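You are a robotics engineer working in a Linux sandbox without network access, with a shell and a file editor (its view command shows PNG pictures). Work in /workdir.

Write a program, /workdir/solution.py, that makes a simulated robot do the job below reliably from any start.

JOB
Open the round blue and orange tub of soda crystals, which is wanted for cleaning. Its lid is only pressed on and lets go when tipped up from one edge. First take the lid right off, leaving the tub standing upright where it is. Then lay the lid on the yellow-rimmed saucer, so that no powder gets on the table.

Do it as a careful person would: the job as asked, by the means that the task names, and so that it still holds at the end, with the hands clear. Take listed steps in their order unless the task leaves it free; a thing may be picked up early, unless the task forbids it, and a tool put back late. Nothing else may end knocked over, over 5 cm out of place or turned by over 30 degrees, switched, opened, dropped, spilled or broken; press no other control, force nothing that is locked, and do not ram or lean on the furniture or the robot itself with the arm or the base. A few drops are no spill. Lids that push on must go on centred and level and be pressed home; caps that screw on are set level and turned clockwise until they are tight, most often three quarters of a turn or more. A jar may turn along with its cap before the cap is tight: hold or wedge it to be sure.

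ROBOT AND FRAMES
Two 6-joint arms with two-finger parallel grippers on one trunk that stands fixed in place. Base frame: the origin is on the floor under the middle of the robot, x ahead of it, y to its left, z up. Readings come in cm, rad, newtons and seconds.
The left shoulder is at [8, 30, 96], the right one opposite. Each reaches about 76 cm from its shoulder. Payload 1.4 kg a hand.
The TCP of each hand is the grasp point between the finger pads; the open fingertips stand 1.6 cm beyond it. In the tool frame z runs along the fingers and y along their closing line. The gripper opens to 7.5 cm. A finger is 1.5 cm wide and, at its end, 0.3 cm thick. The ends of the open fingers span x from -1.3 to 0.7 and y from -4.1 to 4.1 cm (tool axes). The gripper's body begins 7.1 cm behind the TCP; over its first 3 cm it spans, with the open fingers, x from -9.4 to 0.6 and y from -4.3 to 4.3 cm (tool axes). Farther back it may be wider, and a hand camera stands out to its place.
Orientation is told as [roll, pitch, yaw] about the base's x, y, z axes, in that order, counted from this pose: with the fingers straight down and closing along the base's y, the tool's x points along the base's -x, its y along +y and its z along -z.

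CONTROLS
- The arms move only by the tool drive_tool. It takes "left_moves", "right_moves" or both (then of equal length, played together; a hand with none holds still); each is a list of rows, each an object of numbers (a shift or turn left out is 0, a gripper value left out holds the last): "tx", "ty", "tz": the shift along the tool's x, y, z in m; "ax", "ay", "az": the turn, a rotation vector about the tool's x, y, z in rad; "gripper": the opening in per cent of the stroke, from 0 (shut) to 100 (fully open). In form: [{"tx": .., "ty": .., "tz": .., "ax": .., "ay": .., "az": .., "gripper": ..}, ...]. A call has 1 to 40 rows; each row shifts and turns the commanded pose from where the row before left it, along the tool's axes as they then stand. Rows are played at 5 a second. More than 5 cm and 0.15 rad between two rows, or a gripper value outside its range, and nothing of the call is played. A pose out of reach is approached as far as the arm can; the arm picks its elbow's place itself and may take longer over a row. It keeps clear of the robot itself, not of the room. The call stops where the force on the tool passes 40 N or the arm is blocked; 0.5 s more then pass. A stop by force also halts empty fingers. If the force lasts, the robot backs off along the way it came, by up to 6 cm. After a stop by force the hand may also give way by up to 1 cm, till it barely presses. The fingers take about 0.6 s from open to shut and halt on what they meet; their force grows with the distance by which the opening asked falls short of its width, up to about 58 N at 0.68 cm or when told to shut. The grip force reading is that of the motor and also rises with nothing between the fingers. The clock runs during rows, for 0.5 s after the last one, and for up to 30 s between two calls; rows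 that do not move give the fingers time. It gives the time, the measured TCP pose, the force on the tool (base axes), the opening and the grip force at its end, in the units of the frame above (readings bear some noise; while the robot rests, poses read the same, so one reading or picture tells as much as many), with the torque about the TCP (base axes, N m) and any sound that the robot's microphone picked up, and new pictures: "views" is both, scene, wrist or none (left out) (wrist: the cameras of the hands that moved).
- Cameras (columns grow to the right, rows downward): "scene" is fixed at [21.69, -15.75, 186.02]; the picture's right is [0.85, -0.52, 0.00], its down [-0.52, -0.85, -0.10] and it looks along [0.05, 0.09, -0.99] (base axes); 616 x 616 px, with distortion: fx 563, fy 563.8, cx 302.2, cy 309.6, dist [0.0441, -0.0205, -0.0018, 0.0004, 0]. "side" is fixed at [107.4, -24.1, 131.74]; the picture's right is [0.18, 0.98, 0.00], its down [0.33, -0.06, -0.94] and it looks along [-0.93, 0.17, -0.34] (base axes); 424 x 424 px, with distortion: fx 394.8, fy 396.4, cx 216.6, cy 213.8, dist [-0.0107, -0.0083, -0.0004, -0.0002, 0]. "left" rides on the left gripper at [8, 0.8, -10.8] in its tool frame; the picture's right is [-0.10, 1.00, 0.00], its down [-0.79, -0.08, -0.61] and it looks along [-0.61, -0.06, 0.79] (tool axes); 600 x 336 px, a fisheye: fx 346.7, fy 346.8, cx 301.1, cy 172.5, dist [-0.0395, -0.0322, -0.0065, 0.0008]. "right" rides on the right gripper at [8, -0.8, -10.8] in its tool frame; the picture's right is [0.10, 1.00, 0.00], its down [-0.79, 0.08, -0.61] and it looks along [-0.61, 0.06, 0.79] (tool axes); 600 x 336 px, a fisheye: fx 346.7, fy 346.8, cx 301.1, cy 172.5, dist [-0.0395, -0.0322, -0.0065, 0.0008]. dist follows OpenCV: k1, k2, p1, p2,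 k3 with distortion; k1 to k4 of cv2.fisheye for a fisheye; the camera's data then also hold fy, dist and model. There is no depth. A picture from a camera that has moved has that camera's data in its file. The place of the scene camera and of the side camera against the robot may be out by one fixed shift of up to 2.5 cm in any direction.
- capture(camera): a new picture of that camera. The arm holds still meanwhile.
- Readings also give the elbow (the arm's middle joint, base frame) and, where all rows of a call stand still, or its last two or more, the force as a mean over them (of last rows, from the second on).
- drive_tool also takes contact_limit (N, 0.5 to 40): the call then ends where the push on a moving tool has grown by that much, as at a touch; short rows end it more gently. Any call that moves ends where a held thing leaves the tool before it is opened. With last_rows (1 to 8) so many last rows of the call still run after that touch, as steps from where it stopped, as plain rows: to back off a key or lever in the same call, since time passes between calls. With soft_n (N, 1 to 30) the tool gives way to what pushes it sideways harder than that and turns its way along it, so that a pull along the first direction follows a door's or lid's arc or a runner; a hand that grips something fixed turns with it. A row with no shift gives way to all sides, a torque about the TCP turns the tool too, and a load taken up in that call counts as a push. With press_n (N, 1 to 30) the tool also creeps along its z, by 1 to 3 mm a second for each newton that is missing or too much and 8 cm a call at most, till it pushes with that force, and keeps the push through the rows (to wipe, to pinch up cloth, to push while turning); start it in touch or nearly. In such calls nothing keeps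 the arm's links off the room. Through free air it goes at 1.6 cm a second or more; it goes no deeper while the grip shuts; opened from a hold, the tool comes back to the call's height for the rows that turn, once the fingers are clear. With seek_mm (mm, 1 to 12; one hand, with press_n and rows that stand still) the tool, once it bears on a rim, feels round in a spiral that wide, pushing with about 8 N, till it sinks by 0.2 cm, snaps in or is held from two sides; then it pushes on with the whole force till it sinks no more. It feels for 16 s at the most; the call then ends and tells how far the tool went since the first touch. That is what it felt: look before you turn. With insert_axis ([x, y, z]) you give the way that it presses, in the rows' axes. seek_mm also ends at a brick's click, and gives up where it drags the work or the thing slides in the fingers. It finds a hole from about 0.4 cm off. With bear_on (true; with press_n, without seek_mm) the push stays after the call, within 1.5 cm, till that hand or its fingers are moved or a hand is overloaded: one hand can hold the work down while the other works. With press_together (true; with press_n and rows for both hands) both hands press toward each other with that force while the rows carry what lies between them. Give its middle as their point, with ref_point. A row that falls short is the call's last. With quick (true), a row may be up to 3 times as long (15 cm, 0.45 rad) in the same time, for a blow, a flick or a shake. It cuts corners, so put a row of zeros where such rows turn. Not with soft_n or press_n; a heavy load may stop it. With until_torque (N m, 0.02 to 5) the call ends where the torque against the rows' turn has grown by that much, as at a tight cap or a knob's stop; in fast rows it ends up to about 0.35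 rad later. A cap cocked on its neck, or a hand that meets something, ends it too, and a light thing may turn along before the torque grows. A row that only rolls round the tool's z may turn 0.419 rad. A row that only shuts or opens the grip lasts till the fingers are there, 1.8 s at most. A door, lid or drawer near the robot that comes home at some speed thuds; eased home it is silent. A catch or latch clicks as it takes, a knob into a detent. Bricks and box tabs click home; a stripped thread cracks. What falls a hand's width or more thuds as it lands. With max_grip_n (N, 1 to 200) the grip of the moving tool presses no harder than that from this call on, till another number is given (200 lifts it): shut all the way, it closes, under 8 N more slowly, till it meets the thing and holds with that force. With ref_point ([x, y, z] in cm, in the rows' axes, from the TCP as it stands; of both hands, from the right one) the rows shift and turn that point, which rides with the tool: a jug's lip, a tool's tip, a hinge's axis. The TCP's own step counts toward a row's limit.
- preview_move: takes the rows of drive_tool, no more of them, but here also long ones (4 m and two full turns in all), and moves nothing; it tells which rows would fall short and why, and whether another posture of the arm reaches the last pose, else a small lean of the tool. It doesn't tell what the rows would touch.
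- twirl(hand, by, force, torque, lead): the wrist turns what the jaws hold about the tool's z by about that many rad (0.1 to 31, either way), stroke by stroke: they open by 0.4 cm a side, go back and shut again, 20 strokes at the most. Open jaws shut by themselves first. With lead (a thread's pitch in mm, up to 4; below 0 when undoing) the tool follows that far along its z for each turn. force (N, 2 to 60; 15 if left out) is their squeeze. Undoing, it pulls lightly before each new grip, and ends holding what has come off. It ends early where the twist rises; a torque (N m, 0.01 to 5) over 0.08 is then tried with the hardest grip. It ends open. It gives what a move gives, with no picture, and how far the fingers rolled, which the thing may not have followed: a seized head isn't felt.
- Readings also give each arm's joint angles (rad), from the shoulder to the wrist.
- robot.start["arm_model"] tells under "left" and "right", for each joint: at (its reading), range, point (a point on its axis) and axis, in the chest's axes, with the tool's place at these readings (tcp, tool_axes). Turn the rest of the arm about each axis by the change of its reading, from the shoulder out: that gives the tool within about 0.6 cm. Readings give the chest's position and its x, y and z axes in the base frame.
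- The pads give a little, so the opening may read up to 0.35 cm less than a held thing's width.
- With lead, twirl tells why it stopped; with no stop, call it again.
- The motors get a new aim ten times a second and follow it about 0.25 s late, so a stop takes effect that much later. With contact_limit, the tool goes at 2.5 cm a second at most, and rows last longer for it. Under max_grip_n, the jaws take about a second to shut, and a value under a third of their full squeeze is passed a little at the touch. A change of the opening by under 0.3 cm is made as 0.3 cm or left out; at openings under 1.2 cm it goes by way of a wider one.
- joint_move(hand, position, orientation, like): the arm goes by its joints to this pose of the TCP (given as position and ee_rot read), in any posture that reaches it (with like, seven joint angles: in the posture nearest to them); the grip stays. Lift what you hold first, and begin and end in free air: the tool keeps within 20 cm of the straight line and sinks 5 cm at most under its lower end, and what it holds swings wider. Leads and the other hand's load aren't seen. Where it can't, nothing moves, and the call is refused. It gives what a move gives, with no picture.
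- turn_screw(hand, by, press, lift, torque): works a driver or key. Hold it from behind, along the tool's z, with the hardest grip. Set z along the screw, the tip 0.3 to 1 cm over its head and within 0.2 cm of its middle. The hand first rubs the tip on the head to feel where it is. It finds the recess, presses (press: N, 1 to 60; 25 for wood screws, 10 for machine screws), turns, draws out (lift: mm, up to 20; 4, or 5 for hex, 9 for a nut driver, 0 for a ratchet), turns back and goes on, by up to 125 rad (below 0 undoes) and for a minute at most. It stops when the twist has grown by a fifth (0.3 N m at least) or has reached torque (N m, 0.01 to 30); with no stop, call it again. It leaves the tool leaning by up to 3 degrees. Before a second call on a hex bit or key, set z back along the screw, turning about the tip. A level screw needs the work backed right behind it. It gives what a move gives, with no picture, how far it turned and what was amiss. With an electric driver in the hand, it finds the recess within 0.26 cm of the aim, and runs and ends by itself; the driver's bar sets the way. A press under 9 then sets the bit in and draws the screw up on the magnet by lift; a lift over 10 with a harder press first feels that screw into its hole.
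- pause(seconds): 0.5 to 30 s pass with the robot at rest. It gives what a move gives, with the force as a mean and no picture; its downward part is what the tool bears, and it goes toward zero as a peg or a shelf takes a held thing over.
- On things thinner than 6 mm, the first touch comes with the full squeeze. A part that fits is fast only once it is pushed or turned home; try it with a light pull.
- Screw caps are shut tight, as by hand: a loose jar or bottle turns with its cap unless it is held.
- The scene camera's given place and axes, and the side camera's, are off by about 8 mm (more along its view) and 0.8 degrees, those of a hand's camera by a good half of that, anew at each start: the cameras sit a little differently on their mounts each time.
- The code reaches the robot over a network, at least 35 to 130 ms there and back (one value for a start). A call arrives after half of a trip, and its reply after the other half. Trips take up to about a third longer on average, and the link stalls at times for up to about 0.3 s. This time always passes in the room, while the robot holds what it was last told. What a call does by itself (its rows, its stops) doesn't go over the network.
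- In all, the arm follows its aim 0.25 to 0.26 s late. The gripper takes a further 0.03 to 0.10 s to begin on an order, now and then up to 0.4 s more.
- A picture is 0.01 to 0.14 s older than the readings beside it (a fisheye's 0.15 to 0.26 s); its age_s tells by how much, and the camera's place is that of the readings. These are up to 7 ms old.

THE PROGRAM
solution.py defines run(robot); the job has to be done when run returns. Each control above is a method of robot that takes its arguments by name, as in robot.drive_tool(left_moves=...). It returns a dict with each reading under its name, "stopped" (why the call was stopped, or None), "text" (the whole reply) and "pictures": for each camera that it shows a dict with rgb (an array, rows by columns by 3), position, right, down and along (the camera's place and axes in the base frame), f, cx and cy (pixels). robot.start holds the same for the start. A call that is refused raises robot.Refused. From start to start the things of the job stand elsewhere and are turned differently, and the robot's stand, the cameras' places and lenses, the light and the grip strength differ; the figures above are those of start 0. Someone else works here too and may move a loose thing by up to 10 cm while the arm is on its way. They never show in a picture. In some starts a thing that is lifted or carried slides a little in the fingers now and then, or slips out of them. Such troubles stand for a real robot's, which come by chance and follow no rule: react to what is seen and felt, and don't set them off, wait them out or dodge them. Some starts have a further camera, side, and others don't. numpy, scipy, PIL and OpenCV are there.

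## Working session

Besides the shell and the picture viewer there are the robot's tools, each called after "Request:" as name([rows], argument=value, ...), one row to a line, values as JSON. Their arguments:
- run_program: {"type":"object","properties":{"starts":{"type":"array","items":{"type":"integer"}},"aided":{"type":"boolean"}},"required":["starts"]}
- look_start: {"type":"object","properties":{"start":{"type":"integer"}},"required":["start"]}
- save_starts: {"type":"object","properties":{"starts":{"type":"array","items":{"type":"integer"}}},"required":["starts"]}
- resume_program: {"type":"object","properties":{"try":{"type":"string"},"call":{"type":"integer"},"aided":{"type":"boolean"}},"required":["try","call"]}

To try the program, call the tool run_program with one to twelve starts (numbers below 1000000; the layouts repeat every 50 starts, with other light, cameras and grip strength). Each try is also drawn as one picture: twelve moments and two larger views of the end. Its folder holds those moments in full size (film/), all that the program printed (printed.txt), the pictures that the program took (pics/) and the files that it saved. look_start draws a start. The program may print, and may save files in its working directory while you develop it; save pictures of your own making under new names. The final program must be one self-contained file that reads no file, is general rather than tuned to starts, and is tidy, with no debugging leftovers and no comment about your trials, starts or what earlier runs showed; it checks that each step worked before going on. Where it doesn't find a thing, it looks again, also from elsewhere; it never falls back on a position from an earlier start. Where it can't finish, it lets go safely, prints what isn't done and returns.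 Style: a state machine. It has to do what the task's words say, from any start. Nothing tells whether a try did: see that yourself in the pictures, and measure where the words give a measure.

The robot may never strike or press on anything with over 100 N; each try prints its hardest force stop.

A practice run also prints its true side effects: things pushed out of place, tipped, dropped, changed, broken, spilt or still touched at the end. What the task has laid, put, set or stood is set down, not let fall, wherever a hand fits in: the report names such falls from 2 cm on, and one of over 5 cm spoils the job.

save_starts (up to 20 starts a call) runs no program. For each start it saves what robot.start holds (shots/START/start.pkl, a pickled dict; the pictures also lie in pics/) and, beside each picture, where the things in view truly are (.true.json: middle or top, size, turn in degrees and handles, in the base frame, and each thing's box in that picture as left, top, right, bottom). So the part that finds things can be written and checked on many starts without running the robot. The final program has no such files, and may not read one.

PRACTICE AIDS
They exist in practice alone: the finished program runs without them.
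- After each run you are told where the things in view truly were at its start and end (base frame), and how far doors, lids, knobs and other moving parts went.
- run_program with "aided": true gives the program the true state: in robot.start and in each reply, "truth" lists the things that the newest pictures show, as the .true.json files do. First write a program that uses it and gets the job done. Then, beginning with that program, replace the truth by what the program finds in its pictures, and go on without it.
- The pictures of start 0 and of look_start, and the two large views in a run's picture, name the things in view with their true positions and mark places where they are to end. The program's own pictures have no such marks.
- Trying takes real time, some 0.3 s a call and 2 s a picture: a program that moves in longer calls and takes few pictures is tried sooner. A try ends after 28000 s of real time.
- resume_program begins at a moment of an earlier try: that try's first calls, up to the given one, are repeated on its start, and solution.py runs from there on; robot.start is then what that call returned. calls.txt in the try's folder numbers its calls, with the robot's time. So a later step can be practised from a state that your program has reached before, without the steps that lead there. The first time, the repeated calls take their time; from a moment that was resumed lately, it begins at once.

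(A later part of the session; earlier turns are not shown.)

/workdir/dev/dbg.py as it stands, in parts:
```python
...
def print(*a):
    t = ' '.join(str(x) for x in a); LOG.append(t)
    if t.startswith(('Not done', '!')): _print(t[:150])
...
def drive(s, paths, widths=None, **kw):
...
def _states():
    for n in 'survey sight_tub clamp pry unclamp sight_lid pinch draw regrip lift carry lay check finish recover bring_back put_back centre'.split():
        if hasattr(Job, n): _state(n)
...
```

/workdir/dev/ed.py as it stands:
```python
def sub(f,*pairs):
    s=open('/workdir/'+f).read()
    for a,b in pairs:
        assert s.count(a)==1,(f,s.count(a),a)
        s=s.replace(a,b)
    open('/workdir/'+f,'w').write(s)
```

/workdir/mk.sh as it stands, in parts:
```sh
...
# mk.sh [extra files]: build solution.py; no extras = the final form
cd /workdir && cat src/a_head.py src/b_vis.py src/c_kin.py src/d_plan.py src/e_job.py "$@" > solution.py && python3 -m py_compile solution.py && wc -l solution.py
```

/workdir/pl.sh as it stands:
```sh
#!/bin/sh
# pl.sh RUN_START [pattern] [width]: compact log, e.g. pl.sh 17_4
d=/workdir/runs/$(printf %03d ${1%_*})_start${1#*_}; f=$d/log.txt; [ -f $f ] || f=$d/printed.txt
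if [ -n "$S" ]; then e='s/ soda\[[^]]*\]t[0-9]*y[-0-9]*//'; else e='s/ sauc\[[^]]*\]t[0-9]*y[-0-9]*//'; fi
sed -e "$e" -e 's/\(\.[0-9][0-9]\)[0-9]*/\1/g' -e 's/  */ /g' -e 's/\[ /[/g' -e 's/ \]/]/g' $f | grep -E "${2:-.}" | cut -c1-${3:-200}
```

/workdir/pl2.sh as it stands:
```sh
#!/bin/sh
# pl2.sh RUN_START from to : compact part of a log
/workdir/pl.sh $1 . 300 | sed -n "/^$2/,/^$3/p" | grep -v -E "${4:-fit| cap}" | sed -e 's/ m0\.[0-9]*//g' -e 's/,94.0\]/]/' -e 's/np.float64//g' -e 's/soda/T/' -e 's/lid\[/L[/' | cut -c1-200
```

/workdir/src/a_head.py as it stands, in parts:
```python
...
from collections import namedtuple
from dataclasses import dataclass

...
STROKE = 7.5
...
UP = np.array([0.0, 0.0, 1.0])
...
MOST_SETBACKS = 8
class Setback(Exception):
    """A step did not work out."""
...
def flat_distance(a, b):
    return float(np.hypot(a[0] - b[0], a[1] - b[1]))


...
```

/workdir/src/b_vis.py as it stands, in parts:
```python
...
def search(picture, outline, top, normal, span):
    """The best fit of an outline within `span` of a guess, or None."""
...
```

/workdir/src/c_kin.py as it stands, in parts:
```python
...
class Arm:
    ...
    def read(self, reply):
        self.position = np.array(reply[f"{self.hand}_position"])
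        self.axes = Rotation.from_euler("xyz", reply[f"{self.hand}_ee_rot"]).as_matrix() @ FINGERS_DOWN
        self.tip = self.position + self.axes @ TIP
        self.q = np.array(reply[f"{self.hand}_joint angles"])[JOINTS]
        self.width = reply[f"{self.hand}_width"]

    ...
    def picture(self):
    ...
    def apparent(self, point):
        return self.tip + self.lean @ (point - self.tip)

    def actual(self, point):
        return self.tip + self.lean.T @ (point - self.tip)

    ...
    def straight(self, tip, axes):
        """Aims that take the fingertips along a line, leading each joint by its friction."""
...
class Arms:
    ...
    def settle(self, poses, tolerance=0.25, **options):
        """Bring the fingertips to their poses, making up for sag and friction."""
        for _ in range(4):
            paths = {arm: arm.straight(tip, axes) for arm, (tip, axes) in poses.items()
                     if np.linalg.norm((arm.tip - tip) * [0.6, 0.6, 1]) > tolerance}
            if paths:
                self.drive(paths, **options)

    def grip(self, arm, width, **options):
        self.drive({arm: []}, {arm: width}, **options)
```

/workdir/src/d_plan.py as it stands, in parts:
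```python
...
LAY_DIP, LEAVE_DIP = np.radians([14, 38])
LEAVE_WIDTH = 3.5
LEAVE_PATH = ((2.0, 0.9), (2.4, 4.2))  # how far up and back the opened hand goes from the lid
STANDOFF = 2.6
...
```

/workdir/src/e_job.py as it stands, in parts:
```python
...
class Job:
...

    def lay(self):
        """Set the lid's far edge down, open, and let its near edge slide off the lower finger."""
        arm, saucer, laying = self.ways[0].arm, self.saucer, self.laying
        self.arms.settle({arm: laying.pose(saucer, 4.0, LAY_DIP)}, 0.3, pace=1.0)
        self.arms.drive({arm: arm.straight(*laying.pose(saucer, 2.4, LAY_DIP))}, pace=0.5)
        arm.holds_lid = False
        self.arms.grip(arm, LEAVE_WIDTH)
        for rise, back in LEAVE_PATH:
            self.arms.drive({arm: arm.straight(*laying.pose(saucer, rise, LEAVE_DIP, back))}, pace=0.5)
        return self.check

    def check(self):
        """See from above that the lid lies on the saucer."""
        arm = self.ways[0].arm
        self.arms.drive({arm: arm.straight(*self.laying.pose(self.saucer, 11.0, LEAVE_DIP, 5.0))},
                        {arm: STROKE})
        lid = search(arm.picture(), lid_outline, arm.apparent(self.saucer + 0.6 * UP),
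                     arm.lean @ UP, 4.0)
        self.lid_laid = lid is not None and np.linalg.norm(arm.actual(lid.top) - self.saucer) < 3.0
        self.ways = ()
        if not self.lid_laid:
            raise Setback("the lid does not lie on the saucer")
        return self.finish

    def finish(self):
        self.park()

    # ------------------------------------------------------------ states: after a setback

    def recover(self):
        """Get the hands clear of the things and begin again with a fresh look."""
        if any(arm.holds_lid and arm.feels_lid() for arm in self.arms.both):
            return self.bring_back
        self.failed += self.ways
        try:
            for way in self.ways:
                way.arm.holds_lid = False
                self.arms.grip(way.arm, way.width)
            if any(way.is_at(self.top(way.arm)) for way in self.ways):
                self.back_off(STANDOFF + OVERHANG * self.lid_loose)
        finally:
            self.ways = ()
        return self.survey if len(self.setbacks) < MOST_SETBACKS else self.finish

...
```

```bash
cd /workdir && cat > dev/t37.py <<'E'
import re,sys,glob,numpy as np
for pat in sys.argv[1:]:
  for d in sorted(glob.glob('runs/'+pat)):
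    L=open(d+'/log.txt').read().split('\n'); st=None; out=[]
    for l in L:
        if re.fullmatch('[a-z_]+',l):
            st=l
            if st in('draw','lift','carry','lay'): out.append('|')
        m=re.match(r'\s*#\d+ t\d+ \| \w \[([^]]*)\].* w([\d.]+) .*lid\[([^]]*)\]t(\d+)',l)
        if m and st in('draw','lift','carry','lay') and float(m.group(2))<1.5:
            tip=np.array(m.group(1).split(),float); lid=np.array(m.group(3).split(','),float)
            out.append(f"{m.group(4)}" + (f"({np.hypot(*(lid-tip)[:2]):.1f})" if st=='lift' else ''))
    print(d[5:].replace('_start','_'),' '.join(out))
E
python3 dev/t37.py '03[578]*'; ./pl2.sh 35_8 draw survey | head -14 | cut -c1-170;  ./pl.sh 35_8 . 200 | sed -n '/^pinch/,/^recover/p' | grep -v -E 'fit|cap' | tail -12
```

```text
035_0 | 4(5.2) 4(5.3) | 3 10 11 11 11 | 10
035_10 | 1(5.5) 0(5.6) | 2 11 12 12 11 12 | 10
035_11 | 1(5.1) 22(5.0) | 116
035_14 | 2(5.3) 2(5.2) | 4 11 12 12 11 | 11
035_2 
035_21 | 1(5.4) 2(5.3) 2(5.4) | 3 11 10 9 10 | 9
035_29 | 2(5.7) 2(5.6) 2(5.7) | 1 14 11 11 11
035_3 | 0(5.3) 2(5.1) 1(5.2) | 3 10 10 10 10
035_6 | 1(4.7) 0(4.4) 0(4.7) | 0 13 11 11 11 | 11
035_8 | 2(5.0) 32(4.2) | 34 48 45 45 45 45 41 35 33 33
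037_0 | 4 4 4 | 5(2.5) | 6 2 3 2 | 17 16
037_11 | 1 0 0 1 | 5(3.0) | 3 3 3 3 | 16 15
037_2 | 2 3 2 2 | 7(2.8) | 6 3 4 | 18 17
037_29 | 2 2 2 2 | 6(3.3) | 7 3 3 | 17 16
037_3 | 2 2 2 2 | 7(2.6) | 6 4 4 4 | 18 18
037_8 | 3 3 3 | 4(2.6) | 4 3 4 | 17 16
038_12 | 1 1 1 | 5(2.7) | 5 5 3 3 | 16 16
038_13 | 1 2 2 | 6(2.1) | 4 4 4 3 | 17 16
038_15 | 2 2 2 | 6(2.4) | 4 5 3 4 3 | 17 17
038_17 | 1 1 1 1 | 7(2.2) | 7 7 4 4 | 18 16
038_18 | 1 0 0 1 | 6(2.0) | 4 4 3 3 | 16 16
038_20 | 2 1 1 0 | 5(2.6) | 7 6 3 3 3 | 17 15
038_4 | 2 3 2 3 | 5(2.3) | 2 2 2 2 2 | 15 15
038_5 | 3 4 3 3 | 6(2.9) | 8 7 4 4 | 18 17
038_7 | 2 2 2 | 6(2.7) | 2 2 3 3 | 17 16
038_9 | 2 2 3 | 6(2.9) | 5 5 3 3 | 16 15
 #56 t84 | r [39.17 17.11 97.85] e[0.02 0.2 1.2] w0.86 F[-1 0 2] m0.44 soda[54.0,-17.2,94.0]t0y-51 lid[38.5,20.6,93.8]t45y7
 #57 t85 | r [39. 17.25 97.81] e[0.02 0.06 1.49] w0.86 F[-2 -2 2] m0.44 soda[54.0,-17.2,94.0]t0y-51 lid[38.5,20.6,93.8]t45y7
 #58 t86 | r [39.19 17.11 97.78] e[-0.17 0.23 1.89] w0.86 F[-2 -1 2] m0.44 soda[54.0,-17.2,94.0]t0y-51 lid[38.5,20.6,93.8]t45y7
 #59 t87 | r [39.03 17.25 97.77] e[0.09 0.14 2.14] w0.86 F[-3 -1 2] m0.44 soda[54.0,-17.2,94.0]t0y-51 lid[38.5,20.6,93.8]t45y7
 locate [39.21 22.28 90.18]
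 #61 t88 | r [39.33 17.25 97.11] e[0.02 0.35 3.88] w0.84 F[-1 -1 6] m0.42 soda[54.0,-17.2,94.0]t0y-51 lid[38.8,20.9,93.5]t41y9
 #62 t89 | r [39.24 17.17 96.17] e[0.33 0.16 3.31] w0.86 F[-2 -2 4] m0.42 soda[54.0,-17.2,94.0]t0y-51 lid[38.8,21.2,93.1]t35y10
 #63 t90 | r [39.22 17.14 95.95] e[0.54 -0.02 3.13] w0.86 F[0 -2 4] m0.43 soda[54.0,-17.2,94.0]t0y-51 lid[38.7,21.2,93.0]t33y10
 #64 t91 | r [39.22 17.15 95.91] e[0.58 -0.03 3.11] w0.86 F[-1 -3 4] m0.43 soda[54.0,-17.2,94.0]t0y-51 lid[38.7,21.2,92.9]t33y10
 locate None
Not done: the saucer is not where it was
recover
```

```bash
cd /workdir && cat > /tmp/e.py <<'E'
exec(open('/workdir/dev/ed.py').read())
s=open('src/e_job.py').read()
a=s.index('    def lay(self):'); b=s.index('    def finish(self):')
s=s[:a]+'''    def lay(self):
        """Set the lid's far edge down on the saucer; whatever stops the hand ends the descent."""
        arm, pose = self.ways[0].arm, self.laying.pose
        with suppress(Setback):
            self.arms.settle({arm: pose(self.saucer, 4.0, LAY_DIP)}, 0.3, pace=1.0)
            self.arms.drive({arm: arm.straight(*pose(self.saucer, 2.4, LAY_DIP))}, pace=0.5)
        return self.release

    def release(self):
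        """Open, and let the lid's near edge slide down off the lower finger."""
        arm, pose = self.ways[0].arm, self.laying.pose
        arm.holds_lid = False
        self.arms.grip(arm, LEAVE_WIDTH)
        for rise, back in LEAVE_PATH:
            self.arms.drive({arm: arm.straight(*pose(self.saucer, rise, LEAVE_DIP, back))}, pace=0.5)
        return self.check

    def check(self):
        """See from above that the lid lies on the saucer."""
        arm, self.ways = self.ways[0].arm, ()
        for rise, aside in ((11.0, 0.0), (15.0, 4.0)):
            tip, axes = self.laying.pose(self.saucer, rise, LEAVE_DIP, 5.0)
            self.arms.drive({arm: arm.straight(tip + aside * axes[:, 0], axes)}, {arm: STROKE})
            lid = search(arm.picture(), lid_outline, arm.apparent(self.saucer), arm.lean @ UP, 4.0)
            if lid and flat_distance(arm.actual(lid.top), self.saucer) < 3.0:
                self.lid_laid = True
                return self.finish
        raise Setback("the lid does not lie on the saucer")

'''+s[b:]
open('src/e_job.py','w').write(s)
sub('src/e_job.py',
("return self.survey if len(self.setbacks) < MOST_SETBACKS else self.finish","return self.finish if self.lid_laid or len(self.setbacks) >= MOST_SETBACKS else self.survey"))
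sub('src/a_head.py',("from dataclasses","from contextlib import suppress\nfrom dataclasses"))
sub('src/d_plan.py',("((2.0, 0.9), (2.4, 4.2))","((1.8, -0.1), (2.4, 4.2))"))
sub('dev/dbg.py',("lay check","lay release check"))
E
python3 /tmp/e.py && ./mk.sh dev/dbg.py
```

```text
1345 solution.py
```

Request:
run_program(starts=[66,69,72,73,74,75,76,77,78,80,83,85], aided=true)

```text
start 66: the program ran to its end; ended at 254 s after 160 calls; force stops 0; side effects: none; picture: runs/039_start66/film.png
truly, at the start (base frame, cm): soda crystals tub middle [51.2, -13.6, 94.0], turned 134.0 degrees; lid middle [51.2, -13.6, 99.2], turned 134.0 degrees; saucer middle [53.3, 18.4, 89.5], turned -50.0 degrees; round stool seat middle [19.0, -56.0, 64.3], turned to -0.0 degrees (shut -1350.0, open 4050.0); ramekin middle [67.3, -42.0, 90.9], turned -90.0 degrees
truly, at the end (base frame, cm): soda crystals tub middle [51.8, -14.4, 94.0], turned 134.0 degrees; lid middle [56.3, 18.6, 90.9], turned 162.0 degrees; saucer middle [53.3, 18.4, 89.5], turned -50.0 degrees; ramekin middle [67.3, -42.0, 90.9], turned -90.0 degrees
truly, parts that move: round stool seat turns from -1350 (shut) to 4050 (open) degrees: -0 at the start, -0 to -0 on the way, -0 at the end
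! check: the lid does not lie on the saucer
! sight_lid: the lid is not on the tub
! sight_lid: the lid is not on the tub
! sight_lid: the lid is not on the tub
! sight_lid: the tub and its lid are not where they were
! sight_lid: the lid is not on the tub
! sight_lid: the lid is not on the tub
! sight_lid: the lid is not on the tub
Not done: lay the lid on the saucer (the lid is not on the tub).
! Q15- Q21+ lid off 3.0 z90.9 t0 n160

start 69: the program ran to its end; ended at 115 s after 72 calls; force stops 0; side effects: none; picture: runs/039_start69/film.png
truly, at the start (base frame, cm): soda crystals tub middle [60.0, -8.4, 94.0], turned 76.0 degrees; lid middle [60.0, -8.4, 99.2], turned 76.0 degrees; saucer middle [63.5, 20.3, 89.5], turned -73.0 degrees; monitor power button middle [40.8, -81.6, 103.6], slid to -0.0 (shut 0.0, open 0.2); round stool seat middle [9.0, -56.0, 64.3], turned to -0.0 degrees (shut -1350.0, open 4050.0)
truly, at the end (base frame, cm): soda crystals tub middle [60.6, -8.8, 94.0], turned 75.0 degrees; lid middle [62.3, 20.6, 90.8], turned 105.0 degrees; saucer middle [63.5, 20.1, 89.5], turned -74.0 degrees; monitor power button middle [40.8, -81.6, 103.6], slid to -0.0 (shut 0.0, open 0.2); ramekin middle [65.0, -31.2, 90.9], turned -90.0 degrees
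truly, parts that move: monitor power button slides from 0 (shut) to 2 (open) mm: -0 at the start, -0 to -0 on the way, -0 at the end; round stool seat turns from -1350 (shut) to 4050 (open) degrees: -0 at the start, -0 to -0 on the way, -0 at the end
! Q15+ lid off 1.3 z90.8 t8 n72

start 72: the program ran to its end; ended at 113 s after 71 calls; force stops 0; side effects: none; picture: runs/039_start72/film.png
truly, at the start (base frame, cm): soda crystals tub middle [45.8, -10.9, 94.0], turned 82.0 degrees; lid middle [45.8, -10.9, 99.2], turned 82.0 degrees; saucer middle [54.1, 17.3, 89.5], turned -142.0 degrees; round stool seat middle [14.0, -56.0, 64.3], turned to -0.0 degrees (shut -1350.0, open 4050.0); ramekin middle [70.0, -31.2, 90.9], turned -90.0 degrees
truly, at the end (base frame, cm): soda crystals tub middle [46.3, -11.6, 94.0], turned 80.0 degrees; lid middle [53.1, 17.5, 90.7], turned 112.0 degrees; saucer middle [54.1, 16.9, 89.5], turned -147.0 degrees; ramekin middle [70.0, -31.2, 90.9], turned -90.0 degrees
truly, parts that move: round stool seat turns from -1350 (shut) to 4050 (open) degrees: -0 at the start, -0 to -0 on the way, -0 at the end
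! Q15+ lid off 1.2 z90.7 t4 n71

start 73: the program ran to its end; ended at 116 s after 74 calls; force stops 0; side effects: none; picture: runs/039_start73/film.png
truly, at the start (base frame, cm): soda crystals tub middle [55.7, -9.3, 94.0], turned -48.0 degrees; lid middle [55.7, -9.3, 99.2], turned -48.0 degrees; saucer middle [43.6, 16.7, 89.5], turned -164.0 degrees; monitor power button middle [40.8, -81.6, 103.6], slid to -0.0 (shut 0.0, open 0.2); round stool seat middle [9.0, -56.0, 64.3], turned to -0.0 degrees (shut -1350.0, open 4050.0)
truly, at the end (base frame, cm): soda crystals tub middle [56.3, -9.4, 94.0], turned -48.0 degrees; lid middle [43.4, 15.9, 90.8], turned 0.0 degrees; saucer middle [44.0, 17.1, 89.5], turned -164.0 degrees; ramekin middle [65.0, -28.4, 90.9], turned -90.0 degrees
truly, parts that move: monitor power button slides from 0 (shut) to 2 (open) mm: -0 at the start, -0 to -0 on the way, -0 at the end; round stool seat turns from -1350 (shut) to 4050 (open) degrees: -0 at the start, -0 to -0 on the way, -0 at the end
! Q15+ lid off 1.3 z90.8 t7 n74

start 74: the program ran to its end; ended at 210 s after 128 calls; force stops 0; side effects: none; picture: runs/039_start74/film.png
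truly, at the start (base frame, cm): soda crystals tub middle [38.2, -17.1, 94.0], turned 178.0 degrees; lid middle [38.2, -17.1, 99.2], turned 178.0 degrees; saucer middle [52.4, 11.8, 89.5], turned -11.0 degrees; ramekin middle [58.2, -42.0, 90.9], turned -90.0 degrees; monitor power button middle [40.8, -81.6, 103.6], slid to -0.0 (shut 0.0, open 0.2); round stool seat middle [9.0, -56.0, 64.3], turned to -0.0 degrees (shut -1350.0, open 4050.0)
truly, at the end (base frame, cm): soda crystals tub middle [38.7, -17.7, 94.0], turned 176.0 degrees; lid middle [51.0, 12.7, 90.8], turned -177.0 degrees; saucer middle [52.3, 11.7, 89.5], turned -14.0 degrees; ramekin middle [58.2, -42.0, 90.9], turned -90.0 degrees
truly, parts that move: monitor power button slides from 0 (shut) to 2 (open) mm: -0 at the start, -0 to -0 on the way, -0 at the end; round stool seat turns from -1350 (shut) to 4050 (open) degrees: -0 at the start, -0 to -0 on the way, -0 at the end
! draw: the lid does not come off
! Q15+ Q21+ lid off 1.6 z90.8 t6 n128

start 75: the program ran to its end; ended at 119 s after 76 calls; force stops 0; side effects: none; picture: runs/039_start75/film.png
truly, at the start (base frame, cm): soda crystals tub middle [59.9, -7.1, 94.0], turned -91.0 degrees; lid middle [59.9, -7.1, 99.2], turned -91.0 degrees; saucer middle [62.6, 14.6, 89.5], turned -48.0 degrees; ramekin middle [65.0, -35.0, 90.9], turned -90.0 degrees; round stool seat middle [9.0, -61.0, 64.3], turned to -0.0 degrees (shut -1350.0, open 4050.0)
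truly, at the end (base frame, cm): soda crystals tub middle [60.3, -7.2, 94.0], turned -93.0 degrees; lid middle [61.6, 15.5, 90.8], turned -75.0 degrees; saucer middle [62.6, 14.5, 89.5], turned -48.0 degrees; ramekin middle [65.0, -35.0, 90.9], turned -90.0 degrees
truly, parts that move: round stool seat turns from -1350 (shut) to 4050 (open) degrees: -0 at the start, -0 to -0 on the way, -0 at the end; monitor power button slides from 0 (shut) to 2 (open) mm: -0 at the start, -0 to -0 on the way, -0 at the end
! Q15+ lid off 1.4 z90.8 t8 n76

start 76: the program ran to its end; ended at 126 s after 79 calls; force stops 0; side effects: none; picture: runs/039_start76/film.png
truly, at the start (base frame, cm): soda crystals tub middle [62.7, -20.2, 94.0], turned 173.0 degrees; lid middle [62.7, -20.2, 99.2], turned 173.0 degrees; saucer middle [54.2, 10.3, 89.5], turned 72.0 degrees; round stool seat middle [14.0, -41.0, 64.3], turned to -0.0 degrees (shut -1350.0, open 4050.0); ramekin middle [70.0, -35.9, 90.9], turned -90.0 degrees
truly, at the end (base frame, cm): soda crystals tub middle [63.2, -20.6, 94.0], turned 173.0 degrees; lid middle [55.0, 9.7, 90.7], turned -107.0 degrees; saucer middle [54.4, 10.3, 89.5], turned 74.0 degrees; monitor power button middle [45.8, -66.6, 103.6], slid to -0.0 (shut 0.0, open 0.2); ramekin middle [70.0, -35.9, 90.9], turned -90.0 degrees
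truly, parts that move: round stool seat turns from -1350 (shut) to 4050 (open) degrees: -0 at the start, -0 to -0 on the way, -0 at the end; monitor power button slides from 0 (shut) to 2 (open) mm: -0 at the start, -0 to -0 on the way, -0 at the end
! Q15+ lid off 0.8 z90.7 t4 n79

start 77: the program ran to its end; ended at 117 s after 79 calls; force stops 0; side effects: none; picture: runs/039_start77/film.png
truly, at the start (base frame, cm): soda crystals tub middle [54.1, -11.2, 94.0], turned -32.0 degrees; lid middle [54.1, -11.2, 99.2], turned -32.0 degrees; saucer middle [68.3, 6.6, 89.5], turned 87.0 degrees; monitor power button middle [40.8, -81.6, 103.6], slid to -0.0 (shut 0.0, open 0.2); round stool seat middle [9.0, -56.0, 64.3], turned to -0.0 degrees (shut -1350.0, open 4050.0)
truly, at the end (base frame, cm): soda crystals tub middle [54.4, -11.5, 94.0], turned -35.0 degrees; lid middle [66.9, 7.3, 90.7], turned -5.0 degrees; saucer middle [68.1, 6.6, 89.5], turned 87.0 degrees; ramekin middle [69.5, -42.0, 90.9], turned -90.0 degrees
truly, parts that move: monitor power button slides from 0 (shut) to 2 (open) mm: -0 at the start, -0 to -0 on the way, -0 at the end; round stool seat turns from -1350 (shut) to 4050 (open) degrees: -0 at the start, -0 to -0 on the way, -0 at the end
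! Q15+ lid off 1.4 z90.7 t6 n79

start 78: the program ran to its end; ended at 109 s after 71 calls; force stops 0; side effects: none; picture: runs/039_start78/film.png
truly, at the start (base frame, cm): soda crystals tub middle [43.9, -15.5, 94.0], turned -158.0 degrees; lid middle [43.9, -15.5, 99.2], turned -158.0 degrees; saucer middle [38.9, 5.6, 89.5], turned 161.0 degrees; monitor power button middle [40.8, -81.6, 103.6], slid to -0.0 (shut 0.0, open 0.2); round stool seat middle [9.0, -56.0, 64.3], turned to -0.0 degrees (shut -1350.0, open 4050.0); ramekin middle [65.0, -47.2, 90.9], turned -90.0 degrees
truly, at the end (base frame, cm): soda crystals tub middle [44.6, -15.2, 94.0], turned -158.0 degrees; lid middle [40.2, 7.1, 90.7], turned -151.0 degrees; saucer middle [39.4, 6.0, 89.5], turned 161.0 degrees; ramekin middle [65.0, -47.2, 90.9], turned -90.0 degrees
truly, parts that move: monitor power button slides from 0 (shut) to 2 (open) mm: -0 at the start, -0 to -0 on the way, -0 at the end; round stool seat turns from -1350 (shut) to 4050 (open) degrees: -0 at the start, -0 to -0 on the way, -0 at the end
! Q15+ lid off 1.4 z90.7 t7 n71

start 80: the program ran to its end; ended at 114 s after 75 calls; force stops 0; side effects: none; picture: runs/039_start80/film.png
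truly, at the start (base frame, cm): soda crystals tub middle [38.3, -19.8, 94.0], turned -169.0 degrees; lid middle [38.3, -19.8, 99.2], turned -169.0 degrees; saucer middle [46.1, 6.4, 89.5], turned 75.0 degrees; ramekin middle [53.7, -42.0, 90.9], turned -90.0 degrees; monitor power button middle [40.8, -81.6, 103.6], slid to -0.0 (shut 0.0, open 0.2); round stool seat middle [9.0, -56.0, 64.3], turned to -0.0 degrees (shut -1350.0, open 4050.0)
truly, at the end (base frame, cm): soda crystals tub middle [38.5, -20.2, 94.0], turned -170.0 degrees; lid middle [45.4, 7.5, 90.8], turned -136.0 degrees; saucer middle [46.3, 6.2, 89.5], turned 76.0 degrees; ramekin middle [53.7, -42.0, 90.9], turned -90.0 degrees; monitor power button middle [40.8, -81.6, 103.6], slid to -0.0 (shut 0.0, open 0.2)
truly, parts that move: monitor power button slides from 0 (shut) to 2 (open) mm: -0 at the start, -0 to -0 on the way, -0 at the end; round stool seat turns from -1350 (shut) to 4050 (open) degrees: -0 at the start, -0 to -0 on the way, -0 at the end
! Q15+ lid off 1.6 z90.8 t9 n75

start 83: the program ran to its end; ended at 117 s after 73 calls; force stops 0; side effects: none; picture: runs/039_start83/film.png
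truly, at the start (base frame, cm): soda crystals tub middle [40.3, -11.7, 94.0], turned 162.0 degrees; lid middle [40.3, -11.7, 99.2], turned 162.0 degrees; saucer middle [38.7, 10.9, 89.5], turned 66.0 degrees; ramekin middle [52.1, -42.0, 90.9], turned -90.0 degrees; monitor power button middle [40.8, -81.6, 103.6], slid to -0.0 (shut 0.0, open 0.2); round stool seat middle [9.0, -56.0, 64.3], turned to -0.0 degrees (shut -1350.0, open 4050.0)
truly, at the end (base frame, cm): soda crystals tub middle [40.9, -11.7, 94.0], turned 160.0 degrees; lid middle [38.2, 10.4, 90.7], turned 145.0 degrees; saucer middle [39.2, 11.3, 89.5], turned 67.0 degrees; ramekin middle [52.1, -42.0, 90.9], turned -90.0 degrees
truly, parts that move: monitor power button slides from 0 (shut) to 2 (open) mm: -0 at the start, -0 to -0 on the way, -0 at the end; round stool seat turns from -1350 (shut) to 4050 (open) degrees: -0 at the start, -0 to -0 on the way, -0 at the end
! Q15+ lid off 1.3 z90.7 t5 n73

start 85: the program ran to its end; ended at 111 s after 73 calls; force stops 0; side effects: none; picture: runs/039_start85/film.png
truly, at the start (base frame, cm): soda crystals tub middle [39.4, -16.4, 94.0], turned 106.0 degrees; lid middle [39.4, -16.4, 99.2], turned 106.0 degrees; saucer middle [41.8, 15.5, 89.5], turned -106.0 degrees; ramekin middle [52.5, -47.0, 90.9], turned -90.0 degrees; round stool seat middle [9.0, -61.0, 64.3], turned to -0.0 degrees (shut -1350.0, open 4050.0)
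truly, at the end (base frame, cm): soda crystals tub middle [39.7, -17.1, 94.0], turned 103.0 degrees; lid middle [41.0, 15.9, 90.7], turned 135.0 degrees; saucer middle [42.0, 15.1, 89.5], turned -111.0 degrees; ramekin middle [52.5, -47.0, 90.9], turned -90.0 degrees
truly, parts that move: round stool seat turns from -1350 (shut) to 4050 (open) degrees: -0 at the start, -0 to -0 on the way, -0 at the end
! Q15+ lid off 1.3 z90.7 t6 n73
```

```bash
cd /workdir && ls && cat mk.sh && wc -l src/*.py && cat src/a_head.py src/b_vis.py
```

```text
__pycache__
dev
mk.sh
mont.py
pics
pl.sh
pl2.sh
runs
sheet.py
shots
show.py
solution.py
src
src_old1
src_v1
src_v2
start0
tab.py
v
#!/bin/sh
# mk.sh [extra files]: build solution.py; no extras = the final form
cd /workdir && cat src/a_head.py src/b_vis.py src/c_kin.py src/d_plan.py src/e_job.py "$@" > solution.py && python3 -m py_compile solution.py && wc -l solution.py
  113 src/a_head.py
  314 src/b_vis.py
  254 src/c_kin.py
  230 src/d_plan.py
  331 src/e_job.py
 1242 total
"""Open the tub of soda crystals and lay its lid on the saucer.

The tub is wider than a gripper opens, and a hand on the lid only holds the lid shut. So
both hands clamp the tub's wall between their fingertips, and one of them opens its jaws
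under the lid's skirt: the lower finger stays on the wall while the upper one tips the lid
up. One hand then pinches the rim of the loose lid, carries it over and lays it down.

Lengths are in cm, angles in rad, forces in N.
"""
from collections import namedtuple
from contextlib import suppress
from dataclasses import dataclass

import cv2
import numpy as np
from scipy.ndimage import map_coordinates
from scipy.optimize import least_squares
from scipy.spatial.transform import Rotation

# The things. Heights on the tub count from the top of its lid.
LID_RADIUS, LID_HEIGHT = 5.9, 0.88
RING_INNER, RING_OUTER, RING_DEPTH = 4.3, 4.95, 0.14  # the blue ring printed on the lid
TUB_HEIGHT, TUB_TOP_RADIUS, TUB_FOOT_RADIUS = 11.1, 5.53, 4.99
LABEL_TOP, LABEL_BOTTOM = 1.47, 10.77
SAUCER_RADIUS, SAUCER_HEIGHT = 7.0, 1.9

# The robot.
HANDS = ("left", "right")
JOINTS = [0, 1, 3, 4, 5, 6]
STIFFNESS = np.array([80.0, 80.0, 80.0, 15.0, 15.0, 15.0])  # N m / rad
FRICTION_LAG = np.array([4, 11, 7, 7, 6, 4]) / 1000  # how far a moving joint trails its aim
LAG_LIMIT, FORCE_LIMIT = 10.5, 35.0  # from here on the robot takes an arm for blocked
STROKE = 7.5
TIP = np.array([-0.15, 0.0, 1.55])  # middle of the fingers' ends, tool axes
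TIP_HALF_WIDTH = 0.6
# A finger's outline in the hand camera's view, tool axes, y counted from its pad.
FINGER = np.array([[0.6, 2.24, -5.0], [0.6, 1.55, -3.3], [0.6, 0.76, -1.5], [0.6, 0.26, 1.1],
                   [0.47, 0.15, 1.53], [0.47, 0.0, 1.53], [-0.79, 0.0, 1.3], [-2.55, 0.0, -1.0],
                   [-3.78, 0.0, -3.0]])
# Balls (tool axes, radius) that stand for the fingertips, the camera, the motor and the body.
HULL = np.array([[*TIP, 1], [8, 0, -10.8, 2.4], [-4.4, 0, -13, 3], [-4.4, 0, -18, 3]]
                + [[x, y, z, 0.3] for x in (0.4, -9.2) for y in (-4, 4) for z in (-7.3, -10)])
# The outline of a lid that is pinched by its rim, tool axes.
HELD_LID = np.array([[6.3 * np.sin(t), y, 4.5 + 6.3 * np.cos(t)]
                     for t in np.linspace(0, 2 * np.pi, 24) for y in (-0.9, 0.9)])
FINGERS_DOWN = np.diag([-1.0, 1.0, -1.0])
UP = np.array([0.0, 0.0, 1.0])

NEAR, FAR = 2.5, 8.0  # how far from its guessed place a hand's camera looks for a thing
SURVEY_HEIGHT = 95.0  # about the height at which the fixed cameras look for things
MOST_SETBACKS = 8


class Setback(Exception):
    """A step did not work out."""


# ---------------------------------------------------------------- geometry

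def unit(v):
    v = np.asarray(v, float)
    return v / np.linalg.norm(v, axis=-1, keepdims=True)


def turn(vector):
    return cv2.Rodrigues(np.asarray(vector, float))[0]


def turn_vector(matrix):
    return Rotation.from_matrix(matrix).as_rotvec()


def heading(azimuth):
    return np.array([np.cos(azimuth), np.sin(azimuth), 0.0])


def azimuth_of(v):
    return np.arctan2(v[1], v[0])


def level(v):
    return v * [1, 1, 0]


def flat_distance(a, b):
    return float(np.hypot(a[0] - b[0], a[1] - b[1]))


def spokes(normal, count):
    """Unit vectors all round the given normal."""
    a = unit(np.cross([0.0, 1.0, 0.0], normal))
    t = np.linspace(0, 2 * np.pi, count, endpoint=False)
    return np.outer(np.cos(t), a) + np.outer(np.sin(t), np.cross(normal, a))


def side_grip(azimuth, dip, side):
    """Tool axes with the fingers one above the other, dipping below the horizontal."""
    z = heading(azimuth) * np.cos(dip) - UP * np.sin(dip)
    y = side * unit(UP - z * z[2])
    return np.column_stack([np.cross(y, z), y, z])


def level_grip(azimuth, dip):
    """Tool axes with the fingers side by side, dipping below the horizontal."""
    z, y = heading(azimuth) * np.cos(dip) - UP * np.sin(dip), heading(azimuth + np.pi / 2)
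    return np.column_stack([np.cross(y, z), y, z])


def wall_radius(depth):
    """The tub's radius this far under the top of its lid."""
    return np.interp(depth, [0.4, TUB_HEIGHT], [TUB_TOP_RADIUS, TUB_FOOT_RADIUS])


# ---------------------------------------------------------------- seeing

class Picture:
    """A picture with its camera model; `hidden` marks pixels covered by the own fingers."""

    def __init__(self, data):
        self.rgb = np.asarray(data["rgb"], np.float32)
        self.position = np.array(data["position"], float)
        self.axes = np.array([data["right"], data["down"], data["along"]], float)
        self.focal = np.array([data["f"], data.get("fy", data["f"])])
        self.centre = np.array([data["cx"], data["cy"]])
        self.dist = np.r_[data.get("dist", []), np.zeros(5)]
        self.fisheye = data.get("model") == "fisheye"
        self.hidden = np.zeros(self.rgb.shape[:2], np.uint8)
        self.channels = {}

    def project(self, points):
        x, y, z = np.moveaxis((np.asarray(points) - self.position) @ self.axes.T, -1, 0)
        d = self.dist
        if self.fisheye:
            r = np.hypot(x, y) + 1e-9
            t = np.minimum(np.arctan2(r, z), 1.2)
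            k = t * np.polyval([d[3], d[2], d[1], d[0], 1.0], t * t) / r
            u, v = x * k, y * k
        else:
            x, y = (np.clip(a / np.maximum(z, 1e-3), -1.2, 1.2) for a in (x, y))
            r2 = x * x + y * y
            k = np.polyval([d[4], d[1], d[0], 1.0], r2)
            u = x * k + 2 * d[2] * x * y + d[3] * (r2 + 2 * x * x)
            v = y * k + d[2] * (r2 + 2 * y * y) + 2 * d[3] * x * y
        return np.stack([u, v], -1) * self.focal + self.centre

    def shows(self, pixels):
        height, width = self.hidden.shape
        inside = np.all((pixels > 2) & (pixels < [width - 3, height - 3]), axis=-1)
        return inside & (sample(self.hidden, pixels, 0) == 0)

    def channel(self, weights):
        if weights not in self.channels:
            self.channels[weights] = cv2.GaussianBlur(self.rgb @ np.float32(weights), (0, 0), 0.7)
        return self.channels[weights]

    def hide(self, points):
        hull = cv2.convexHull(np.int32(self.project(points)))
        cv2.fillConvexPoly(self.hidden, hull, 1)
        cv2.polylines(self.hidden, [hull], True, 1, 7)


YELLOW, RED, GREEN, REDDISH = (0, 1, -1), (1, 0, 0), (0, 1, 0), (1.5, -1, -0.5)


def sample(image, pixels, order=1):
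    return map_coordinates(image, [pixels[..., 1], pixels[..., 0]], order=order, mode="nearest")


@dataclass
class Disc:
    """A bright disc with a yellowish rim, as it appears on a level plane."""
    centre: np.ndarray
    radius: float
    score: float
    band: float  # how far the rim's colour reaches inward: high on the lid, nil on the saucer
    eye: np.ndarray

    def placed(self, radius):
        """Where its middle is if it really has this radius."""
        return self.eye + (self.centre - self.eye) * radius / self.radius

    def at_height(self, height):
        """Where its middle is if it really lies at this height."""
        return self.placed(self.radius * (height - self.eye[2]) / (self.centre[2] - self.eye[2]))


def find_discs(picture, height, cell=0.25):
    """The discs in a picture, best first, from a plan view of the plane at this height."""
    xs, ys = np.arange(15, 105, cell), np.arange(-60, 60, cell)
    grid = np.stack(np.meshgrid(xs, ys, [height]), -1)[:, :, 0]
    pixels = picture.project(grid)
    seen = picture.shows(pixels).astype(np.float32)
    green, yellow = (sample(picture.channel(c), pixels) for c in (GREEN, YELLOW))
    darkest = sample(cv2.GaussianBlur(picture.rgb.min(2), (0, 0), 1.5), pixels)
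    white = np.percentile(darkest[seen > 0], 99.7) if seen.any() else 255.0
    bright = np.clip((darkest - 0.72 * white) / (0.18 * white + 1), 0, 1) * seen
    gy, gx = np.gradient(green)
    soft = seen / (np.hypot(gx, gy) + 3)
    ridge = np.clip((yellow - cv2.GaussianBlur(yellow, (0, 0), 4)) / 8, -1, 1) * seen
    size = int(8.5 / cell)
    ox, oy = np.meshgrid(*[np.arange(-size, size + 1) * cell] * 2)
    rho = np.hypot(ox, oy) + 1e-6

    def spread(image, kernel, total):
        return cv2.filter2D(np.float32(image), -1, np.float32(kernel / total.sum()),
                            borderType=cv2.BORDER_CONSTANT)

    radii = np.arange(5.0, 8.0, 0.125)
    middle = spread(bright, rho < 3.8, rho < 3.8)
    scores = []
    for radius in radii:
        ring, rim = (np.exp(-((rho - r) / cell) ** 2) for r in (radius, radius - 0.25))
        edge = -spread(gx * soft, ring * ox / rho, ring) - spread(gy * soft, ring * oy / rho, ring)
        scores.append((edge + 0.6 * spread(ridge, rim, rim)) * (0.3 + 0.7 * middle))
    scores = np.array(scores)
    best, discs = scores.max(0), []
    while best.max() > 0.5 and len(discs) < 4:
        row, col = np.unravel_index(best.argmax(), best.shape)
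        centre, radius = grid[row, col], radii[scores[:, row, col].argmax()]
        rings = centre + spokes(UP, 48) * radius * np.array([0.4, 0.6, 0.89, 0.92])[:, None, None]
        tint = np.median(sample(picture.channel(YELLOW), picture.project(rings)), axis=1)
        discs.append(Disc(centre, radius, best.max(), tint[2:].mean() - tint[:2].mean(),
                          picture.position))
        best[np.linalg.norm(grid - centre, axis=-1) < 8] = 0
    return discs


@dataclass
class Fit:
    """A round thing: the middle of its top, its axis, and how much of its outline was found."""
    top: np.ndarray
    normal: np.ndarray
    found: int
    share: float


def circle_edge(centre, radius, normal, keep, inward, colour):
    """An outline: points, tangents, the way to the side with more of `colour`, and the colour."""
    rays = spokes(normal, len(keep))
    inner = inward[0] * -rays + inward[1] * normal
    return centre + radius * rays, np.cross(normal, rays), inner, keep, colour


def upright_edges(eye, top, normal, depths, radii, colour, sign):
    """The two sides of a standing round body as seen from `eye`."""
    away = eye - top - normal * ((eye - top) @ normal)
    cosine = np.clip(radii / np.linalg.norm(away), 0, 0.99)[:, None]
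    across = np.cross(normal, unit(away))
    edges = []
    for side in (1, -1):
        rays = cosine * unit(away) + side * np.sqrt(1 - cosine ** 2) * across
        points = top - np.outer(depths, normal) + radii[:, None] * rays
        edges.append((points, np.tile(normal, (len(depths), 1)), -sign * rays,
                      np.ones(len(depths), bool), colour))
    return edges


def lid_outline(eye, top, normal):
    facing, above = spokes(normal, 90) @ (eye - top), (eye - top) @ normal
    near, far = facing > LID_RADIUS + 1, facing < LID_RADIUS - 1
    upper = far & (above > 1.2) | near & (above < 0.2)
    depths, ring, ring_shows = np.linspace(0.2, 0.7, 4), top - RING_DEPTH * normal, np.full(90, above > 4)
    return [circle_edge(top - LID_HEIGHT * normal, LID_RADIUS, normal, near, (0, 1), YELLOW),
            circle_edge(top, LID_RADIUS, normal, upper, (0, -1), YELLOW),
            circle_edge(ring, RING_OUTER, normal, ring_shows, (-1, 0), YELLOW),
            circle_edge(ring, RING_INNER, normal, ring_shows, (1, 0), YELLOW),
            *upright_edges(eye, top, normal, depths, np.full(4, LID_RADIUS), YELLOW, 1)]


def body_outline(eye, top, normal):
    facing, above = spokes(normal, 90) @ (eye - top), (eye - top) @ normal
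    near = facing > LID_RADIUS + 1.5
    depths = np.linspace(2.2 + 0.08 * max(above, 0), 9.8, 22)
    return [circle_edge(top - LABEL_TOP * normal, wall_radius(LABEL_TOP), normal,
                        near & (above < 0.45 * facing - 3), (0, 1), RED),
            circle_edge(top - LABEL_BOTTOM * normal, wall_radius(LABEL_BOTTOM), normal, near,
                        (0, -1), RED),
            *upright_edges(eye, top, normal, depths, wall_radius(depths), REDDISH, -1)]


def saucer_outline(eye, top, normal):
    return [circle_edge(top, SAUCER_RADIUS, normal, np.ones(90, bool), (1, 0), GREEN)]


def contrast(picture, outline, top, normal, shifts):
    """How well the picture's colours agree with an outline, for each of its shifts."""
    total = np.zeros(len(shifts))
    for points, _, inward, keep, colour in outline(picture.position, top, normal):
        if keep.any():
            some = np.flatnonzero(keep)[::keep.sum() // 12 + 1]
            inner, outer = (picture.project(points[some] + side * inward[some] + shifts[:, None])
                            for side in (0.35, -0.35))
            step = sample(picture.channel(colour), inner, 0) - sample(picture.channel(colour), outer, 0)
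            agreement = np.tanh(step / 40) * (picture.shows(inner) & picture.shows(outer))
            total += agreement.mean(1) * keep.sum() ** 0.25
    return total


def candidates(picture, outline, top, normal, span):
    """The few places within `span` of a guess where an outline suits the picture best."""
    along = unit(top - picture.position)
    across = np.arange(-span, span + 0.01, 0.4)
    grid = np.stack(np.meshgrid(across, across, across[1::3]), -1).reshape(-1, 3)
    shifts = grid @ np.vstack([spokes(along, 4)[:2], along])
    shifts = shifts[np.abs(shifts[:, 2]) < 4.5]
    scores = contrast(picture, outline, top, normal, shifts)
    for _ in range(4):
        shift = shifts[scores.argmax()]
        scores[np.linalg.norm(shifts - shift, axis=1) < 2] = -np.inf
        yield top + shift


def fit_outline(picture, outline, top, normal=UP, reach=(14, 8, 4, 3), slack=1.0, lean=0.06):
    """Pull a model's outline on to the picture's edges, searching `reach` pixels per round."""
    tilts = spokes(normal, 4)[:2]
    state = np.r_[top, 0.0, 0.0]

    def edges(x):
        return outline(picture.position, x[:3], unit(normal + x[3:] @ tilts))

    for span in reach:
        steps = np.arange(-span - 1.5, span + 1.51, 0.5)
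        normals, hits, usable, visible = [], [], [], 0
        for points, tangents, inward, keep, colour in edges(state):
            pixels = picture.project(points)
            along = unit(picture.project(points + 0.02 * tangents) - pixels + 1e-9)
            out = along[:, ::-1] * [1, -1]
            inner = picture.project(points + 0.02 * inward) - pixels
            out *= np.where((out * inner).sum(1) > 0, -1, 1)[:, None]
            profile = sample(picture.channel(colour), pixels[:, None] + out[:, None] * steps[:, None])
            drop, offsets = profile[:, :-4] - profile[:, 4:], steps[2:-2]
            at = (drop * (1 - 0.4 * np.abs(offsets) / span))[:, 1:-1].argmax(1) + 1
            before, peak, after = (drop[np.arange(len(at)), at + k] for k in (-1, 0, 1))
            fine = np.clip(0.25 * (before - after) / np.minimum(before - 2 * peak + after, -1e-6),
                           -0.5, 0.5)
            hit = pixels + out * (offsets[at] + fine)[:, None]
            keep = keep & picture.shows(pixels)
            visible += keep.sum()
            normals.append(out)
            hits.append(hit)
            usable.append(keep & picture.shows(hit) & (peak > 10))
        usable = np.concatenate(usable)
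        if usable.sum() < 15:
            return Fit(state[:3], normal, 0, 0.0)
        normals, hits = np.vstack(normals)[usable], np.vstack(hits)[usable]

        def misfit(x):
            points = np.vstack([edge[0] for edge in edges(x)])[usable]
            return np.r_[((picture.project(points) - hits) * normals).sum(1),
                         (x[:3] - top) / slack, x[3:] / lean]

        result = least_squares(misfit, state, loss="cauchy", f_scale=max(0.7, span / 4),
                               x_scale=[1, 1, 1, 0.1, 0.1], max_nfev=12)
        state = result.x
    found = int((np.abs(result.fun[:-5]) < 1.5).sum())
    return Fit(state[:3], unit(normal + state[3:] @ tilts), found, found / visible)


def search(picture, outline, top, normal, span):
    """The best fit of an outline within `span` of a guess, or None."""
    fits = [fit_outline(picture, outline, top, normal)] if span <= NEAR else []
    places = candidates(picture, outline, top, normal, span)
    while len(fits) < 4 and not any(fit.share > 0.8 and fit.found > 30 for fit in fits):
        fits.append(fit_outline(picture, outline, next(places), normal))
    best = max(fits, key=lambda fit: fit.share * (fit.found > 30))
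    expected = np.linalg.norm(best.top - top) < 1.2 and best.normal @ normal > np.cos(0.06)
    return best if best.found > 30 and best.share > (0.45 if expected else 0.65) else None


class Seating:
    """How the lid lies on the tub: its shift from its seat, and its axis less the tub's."""

    def __init__(self, shift=(0, 0, 0), slope=(0, 0, 0)):
        self.shift, self.slope = np.array(shift, float), np.array(slope, float)

    def overhang(self, ahead):
        """How far it is shifted toward a hand that comes this way."""
        return -self.shift @ ahead

    def outline(self, eye, top, normal):
        return (lid_outline(eye, top, unit(normal + self.slope))
                + body_outline(eye, top - self.shift, normal))


def seating(picture, top, normal, span):
    """How a loose lid lies; it is taken to sit square unless the picture speaks against that."""
    lid = search(picture, lid_outline, top, normal, span)
    if lid is None:
        raise Setback("the lid is not on the tub")
    if fit_outline(picture, Seating().outline, lid.top, lid.normal).share < 0.8:
        body = search(picture, body_outline, lid.top, normal, 3.5)
        if body and abs((lid.top - body.top) @ normal) < 1.2:
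            return Seating(lid.top - body.top, lid.normal - body.normal)
    return Seating()


def lid_rise(picture, body):
    """How far the skirt on the camera's side stands above its seat on this tub; nan if unseen."""
    rays = spokes(body.normal, 120)
    rays = rays[rays @ (picture.position - body.top) > LID_RADIUS + 3]
    rises = np.arange(-0.4, 3.0, 0.04)
    skirt = body.top + LID_RADIUS * rays[:, None] + np.outer(rises - LID_HEIGHT, body.normal)
    pixels = picture.project(skirt)
    yellow = sample(picture.channel(YELLOW), pixels)
    yellow *= np.minimum.accumulate(picture.shows(pixels), axis=1)
    peak = yellow.max(1)
    strong = peak > max(25, 0.5 * peak.max())
    lowest = (yellow > 0.55 * peak[:, None]).argmax(1)
    return np.median(rises[lowest[strong]]) if strong.sum() > 4 else np.nan


def finger_match(picture, position, axes, width, shifts):
    """How well the fingers' outline lies on edges if the camera is shifted so (tool axes)."""
    steps = np.diff(FINGER, axis=0)
    counts = np.ceil(np.linalg.norm(steps, axis=1) * 1.5 + 1).astype(int)
    points = np.vstack([a + np.outer((np.arange(n) + 0.5) / n, step)
                        for a, step, n in zip(FINGER, steps, counts)]) + [0, width / 2, 0]
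    points, tangents = (np.vstack([v, v * [1, -1, 1]]) @ axes.T
                        for v in (points, np.repeat(unit(steps), counts, axis=0)))
    points = points + position
    along = unit(picture.project(points + 0.02 * tangents) - picture.project(points))
    pixels = picture.project(points - (shifts @ axes.T)[:, None])
    edge = 0.0
    for colour in (RED, GREEN):
        gy, gx = np.gradient(cv2.GaussianBlur(np.sqrt(picture.channel(colour)), (0, 0), 0.8))
        edge += np.abs(sample(gx, pixels) * along[:, 1] - sample(gy, pixels) * along[:, 0])
    return (edge / (edge + 0.6)).mean(1)
```

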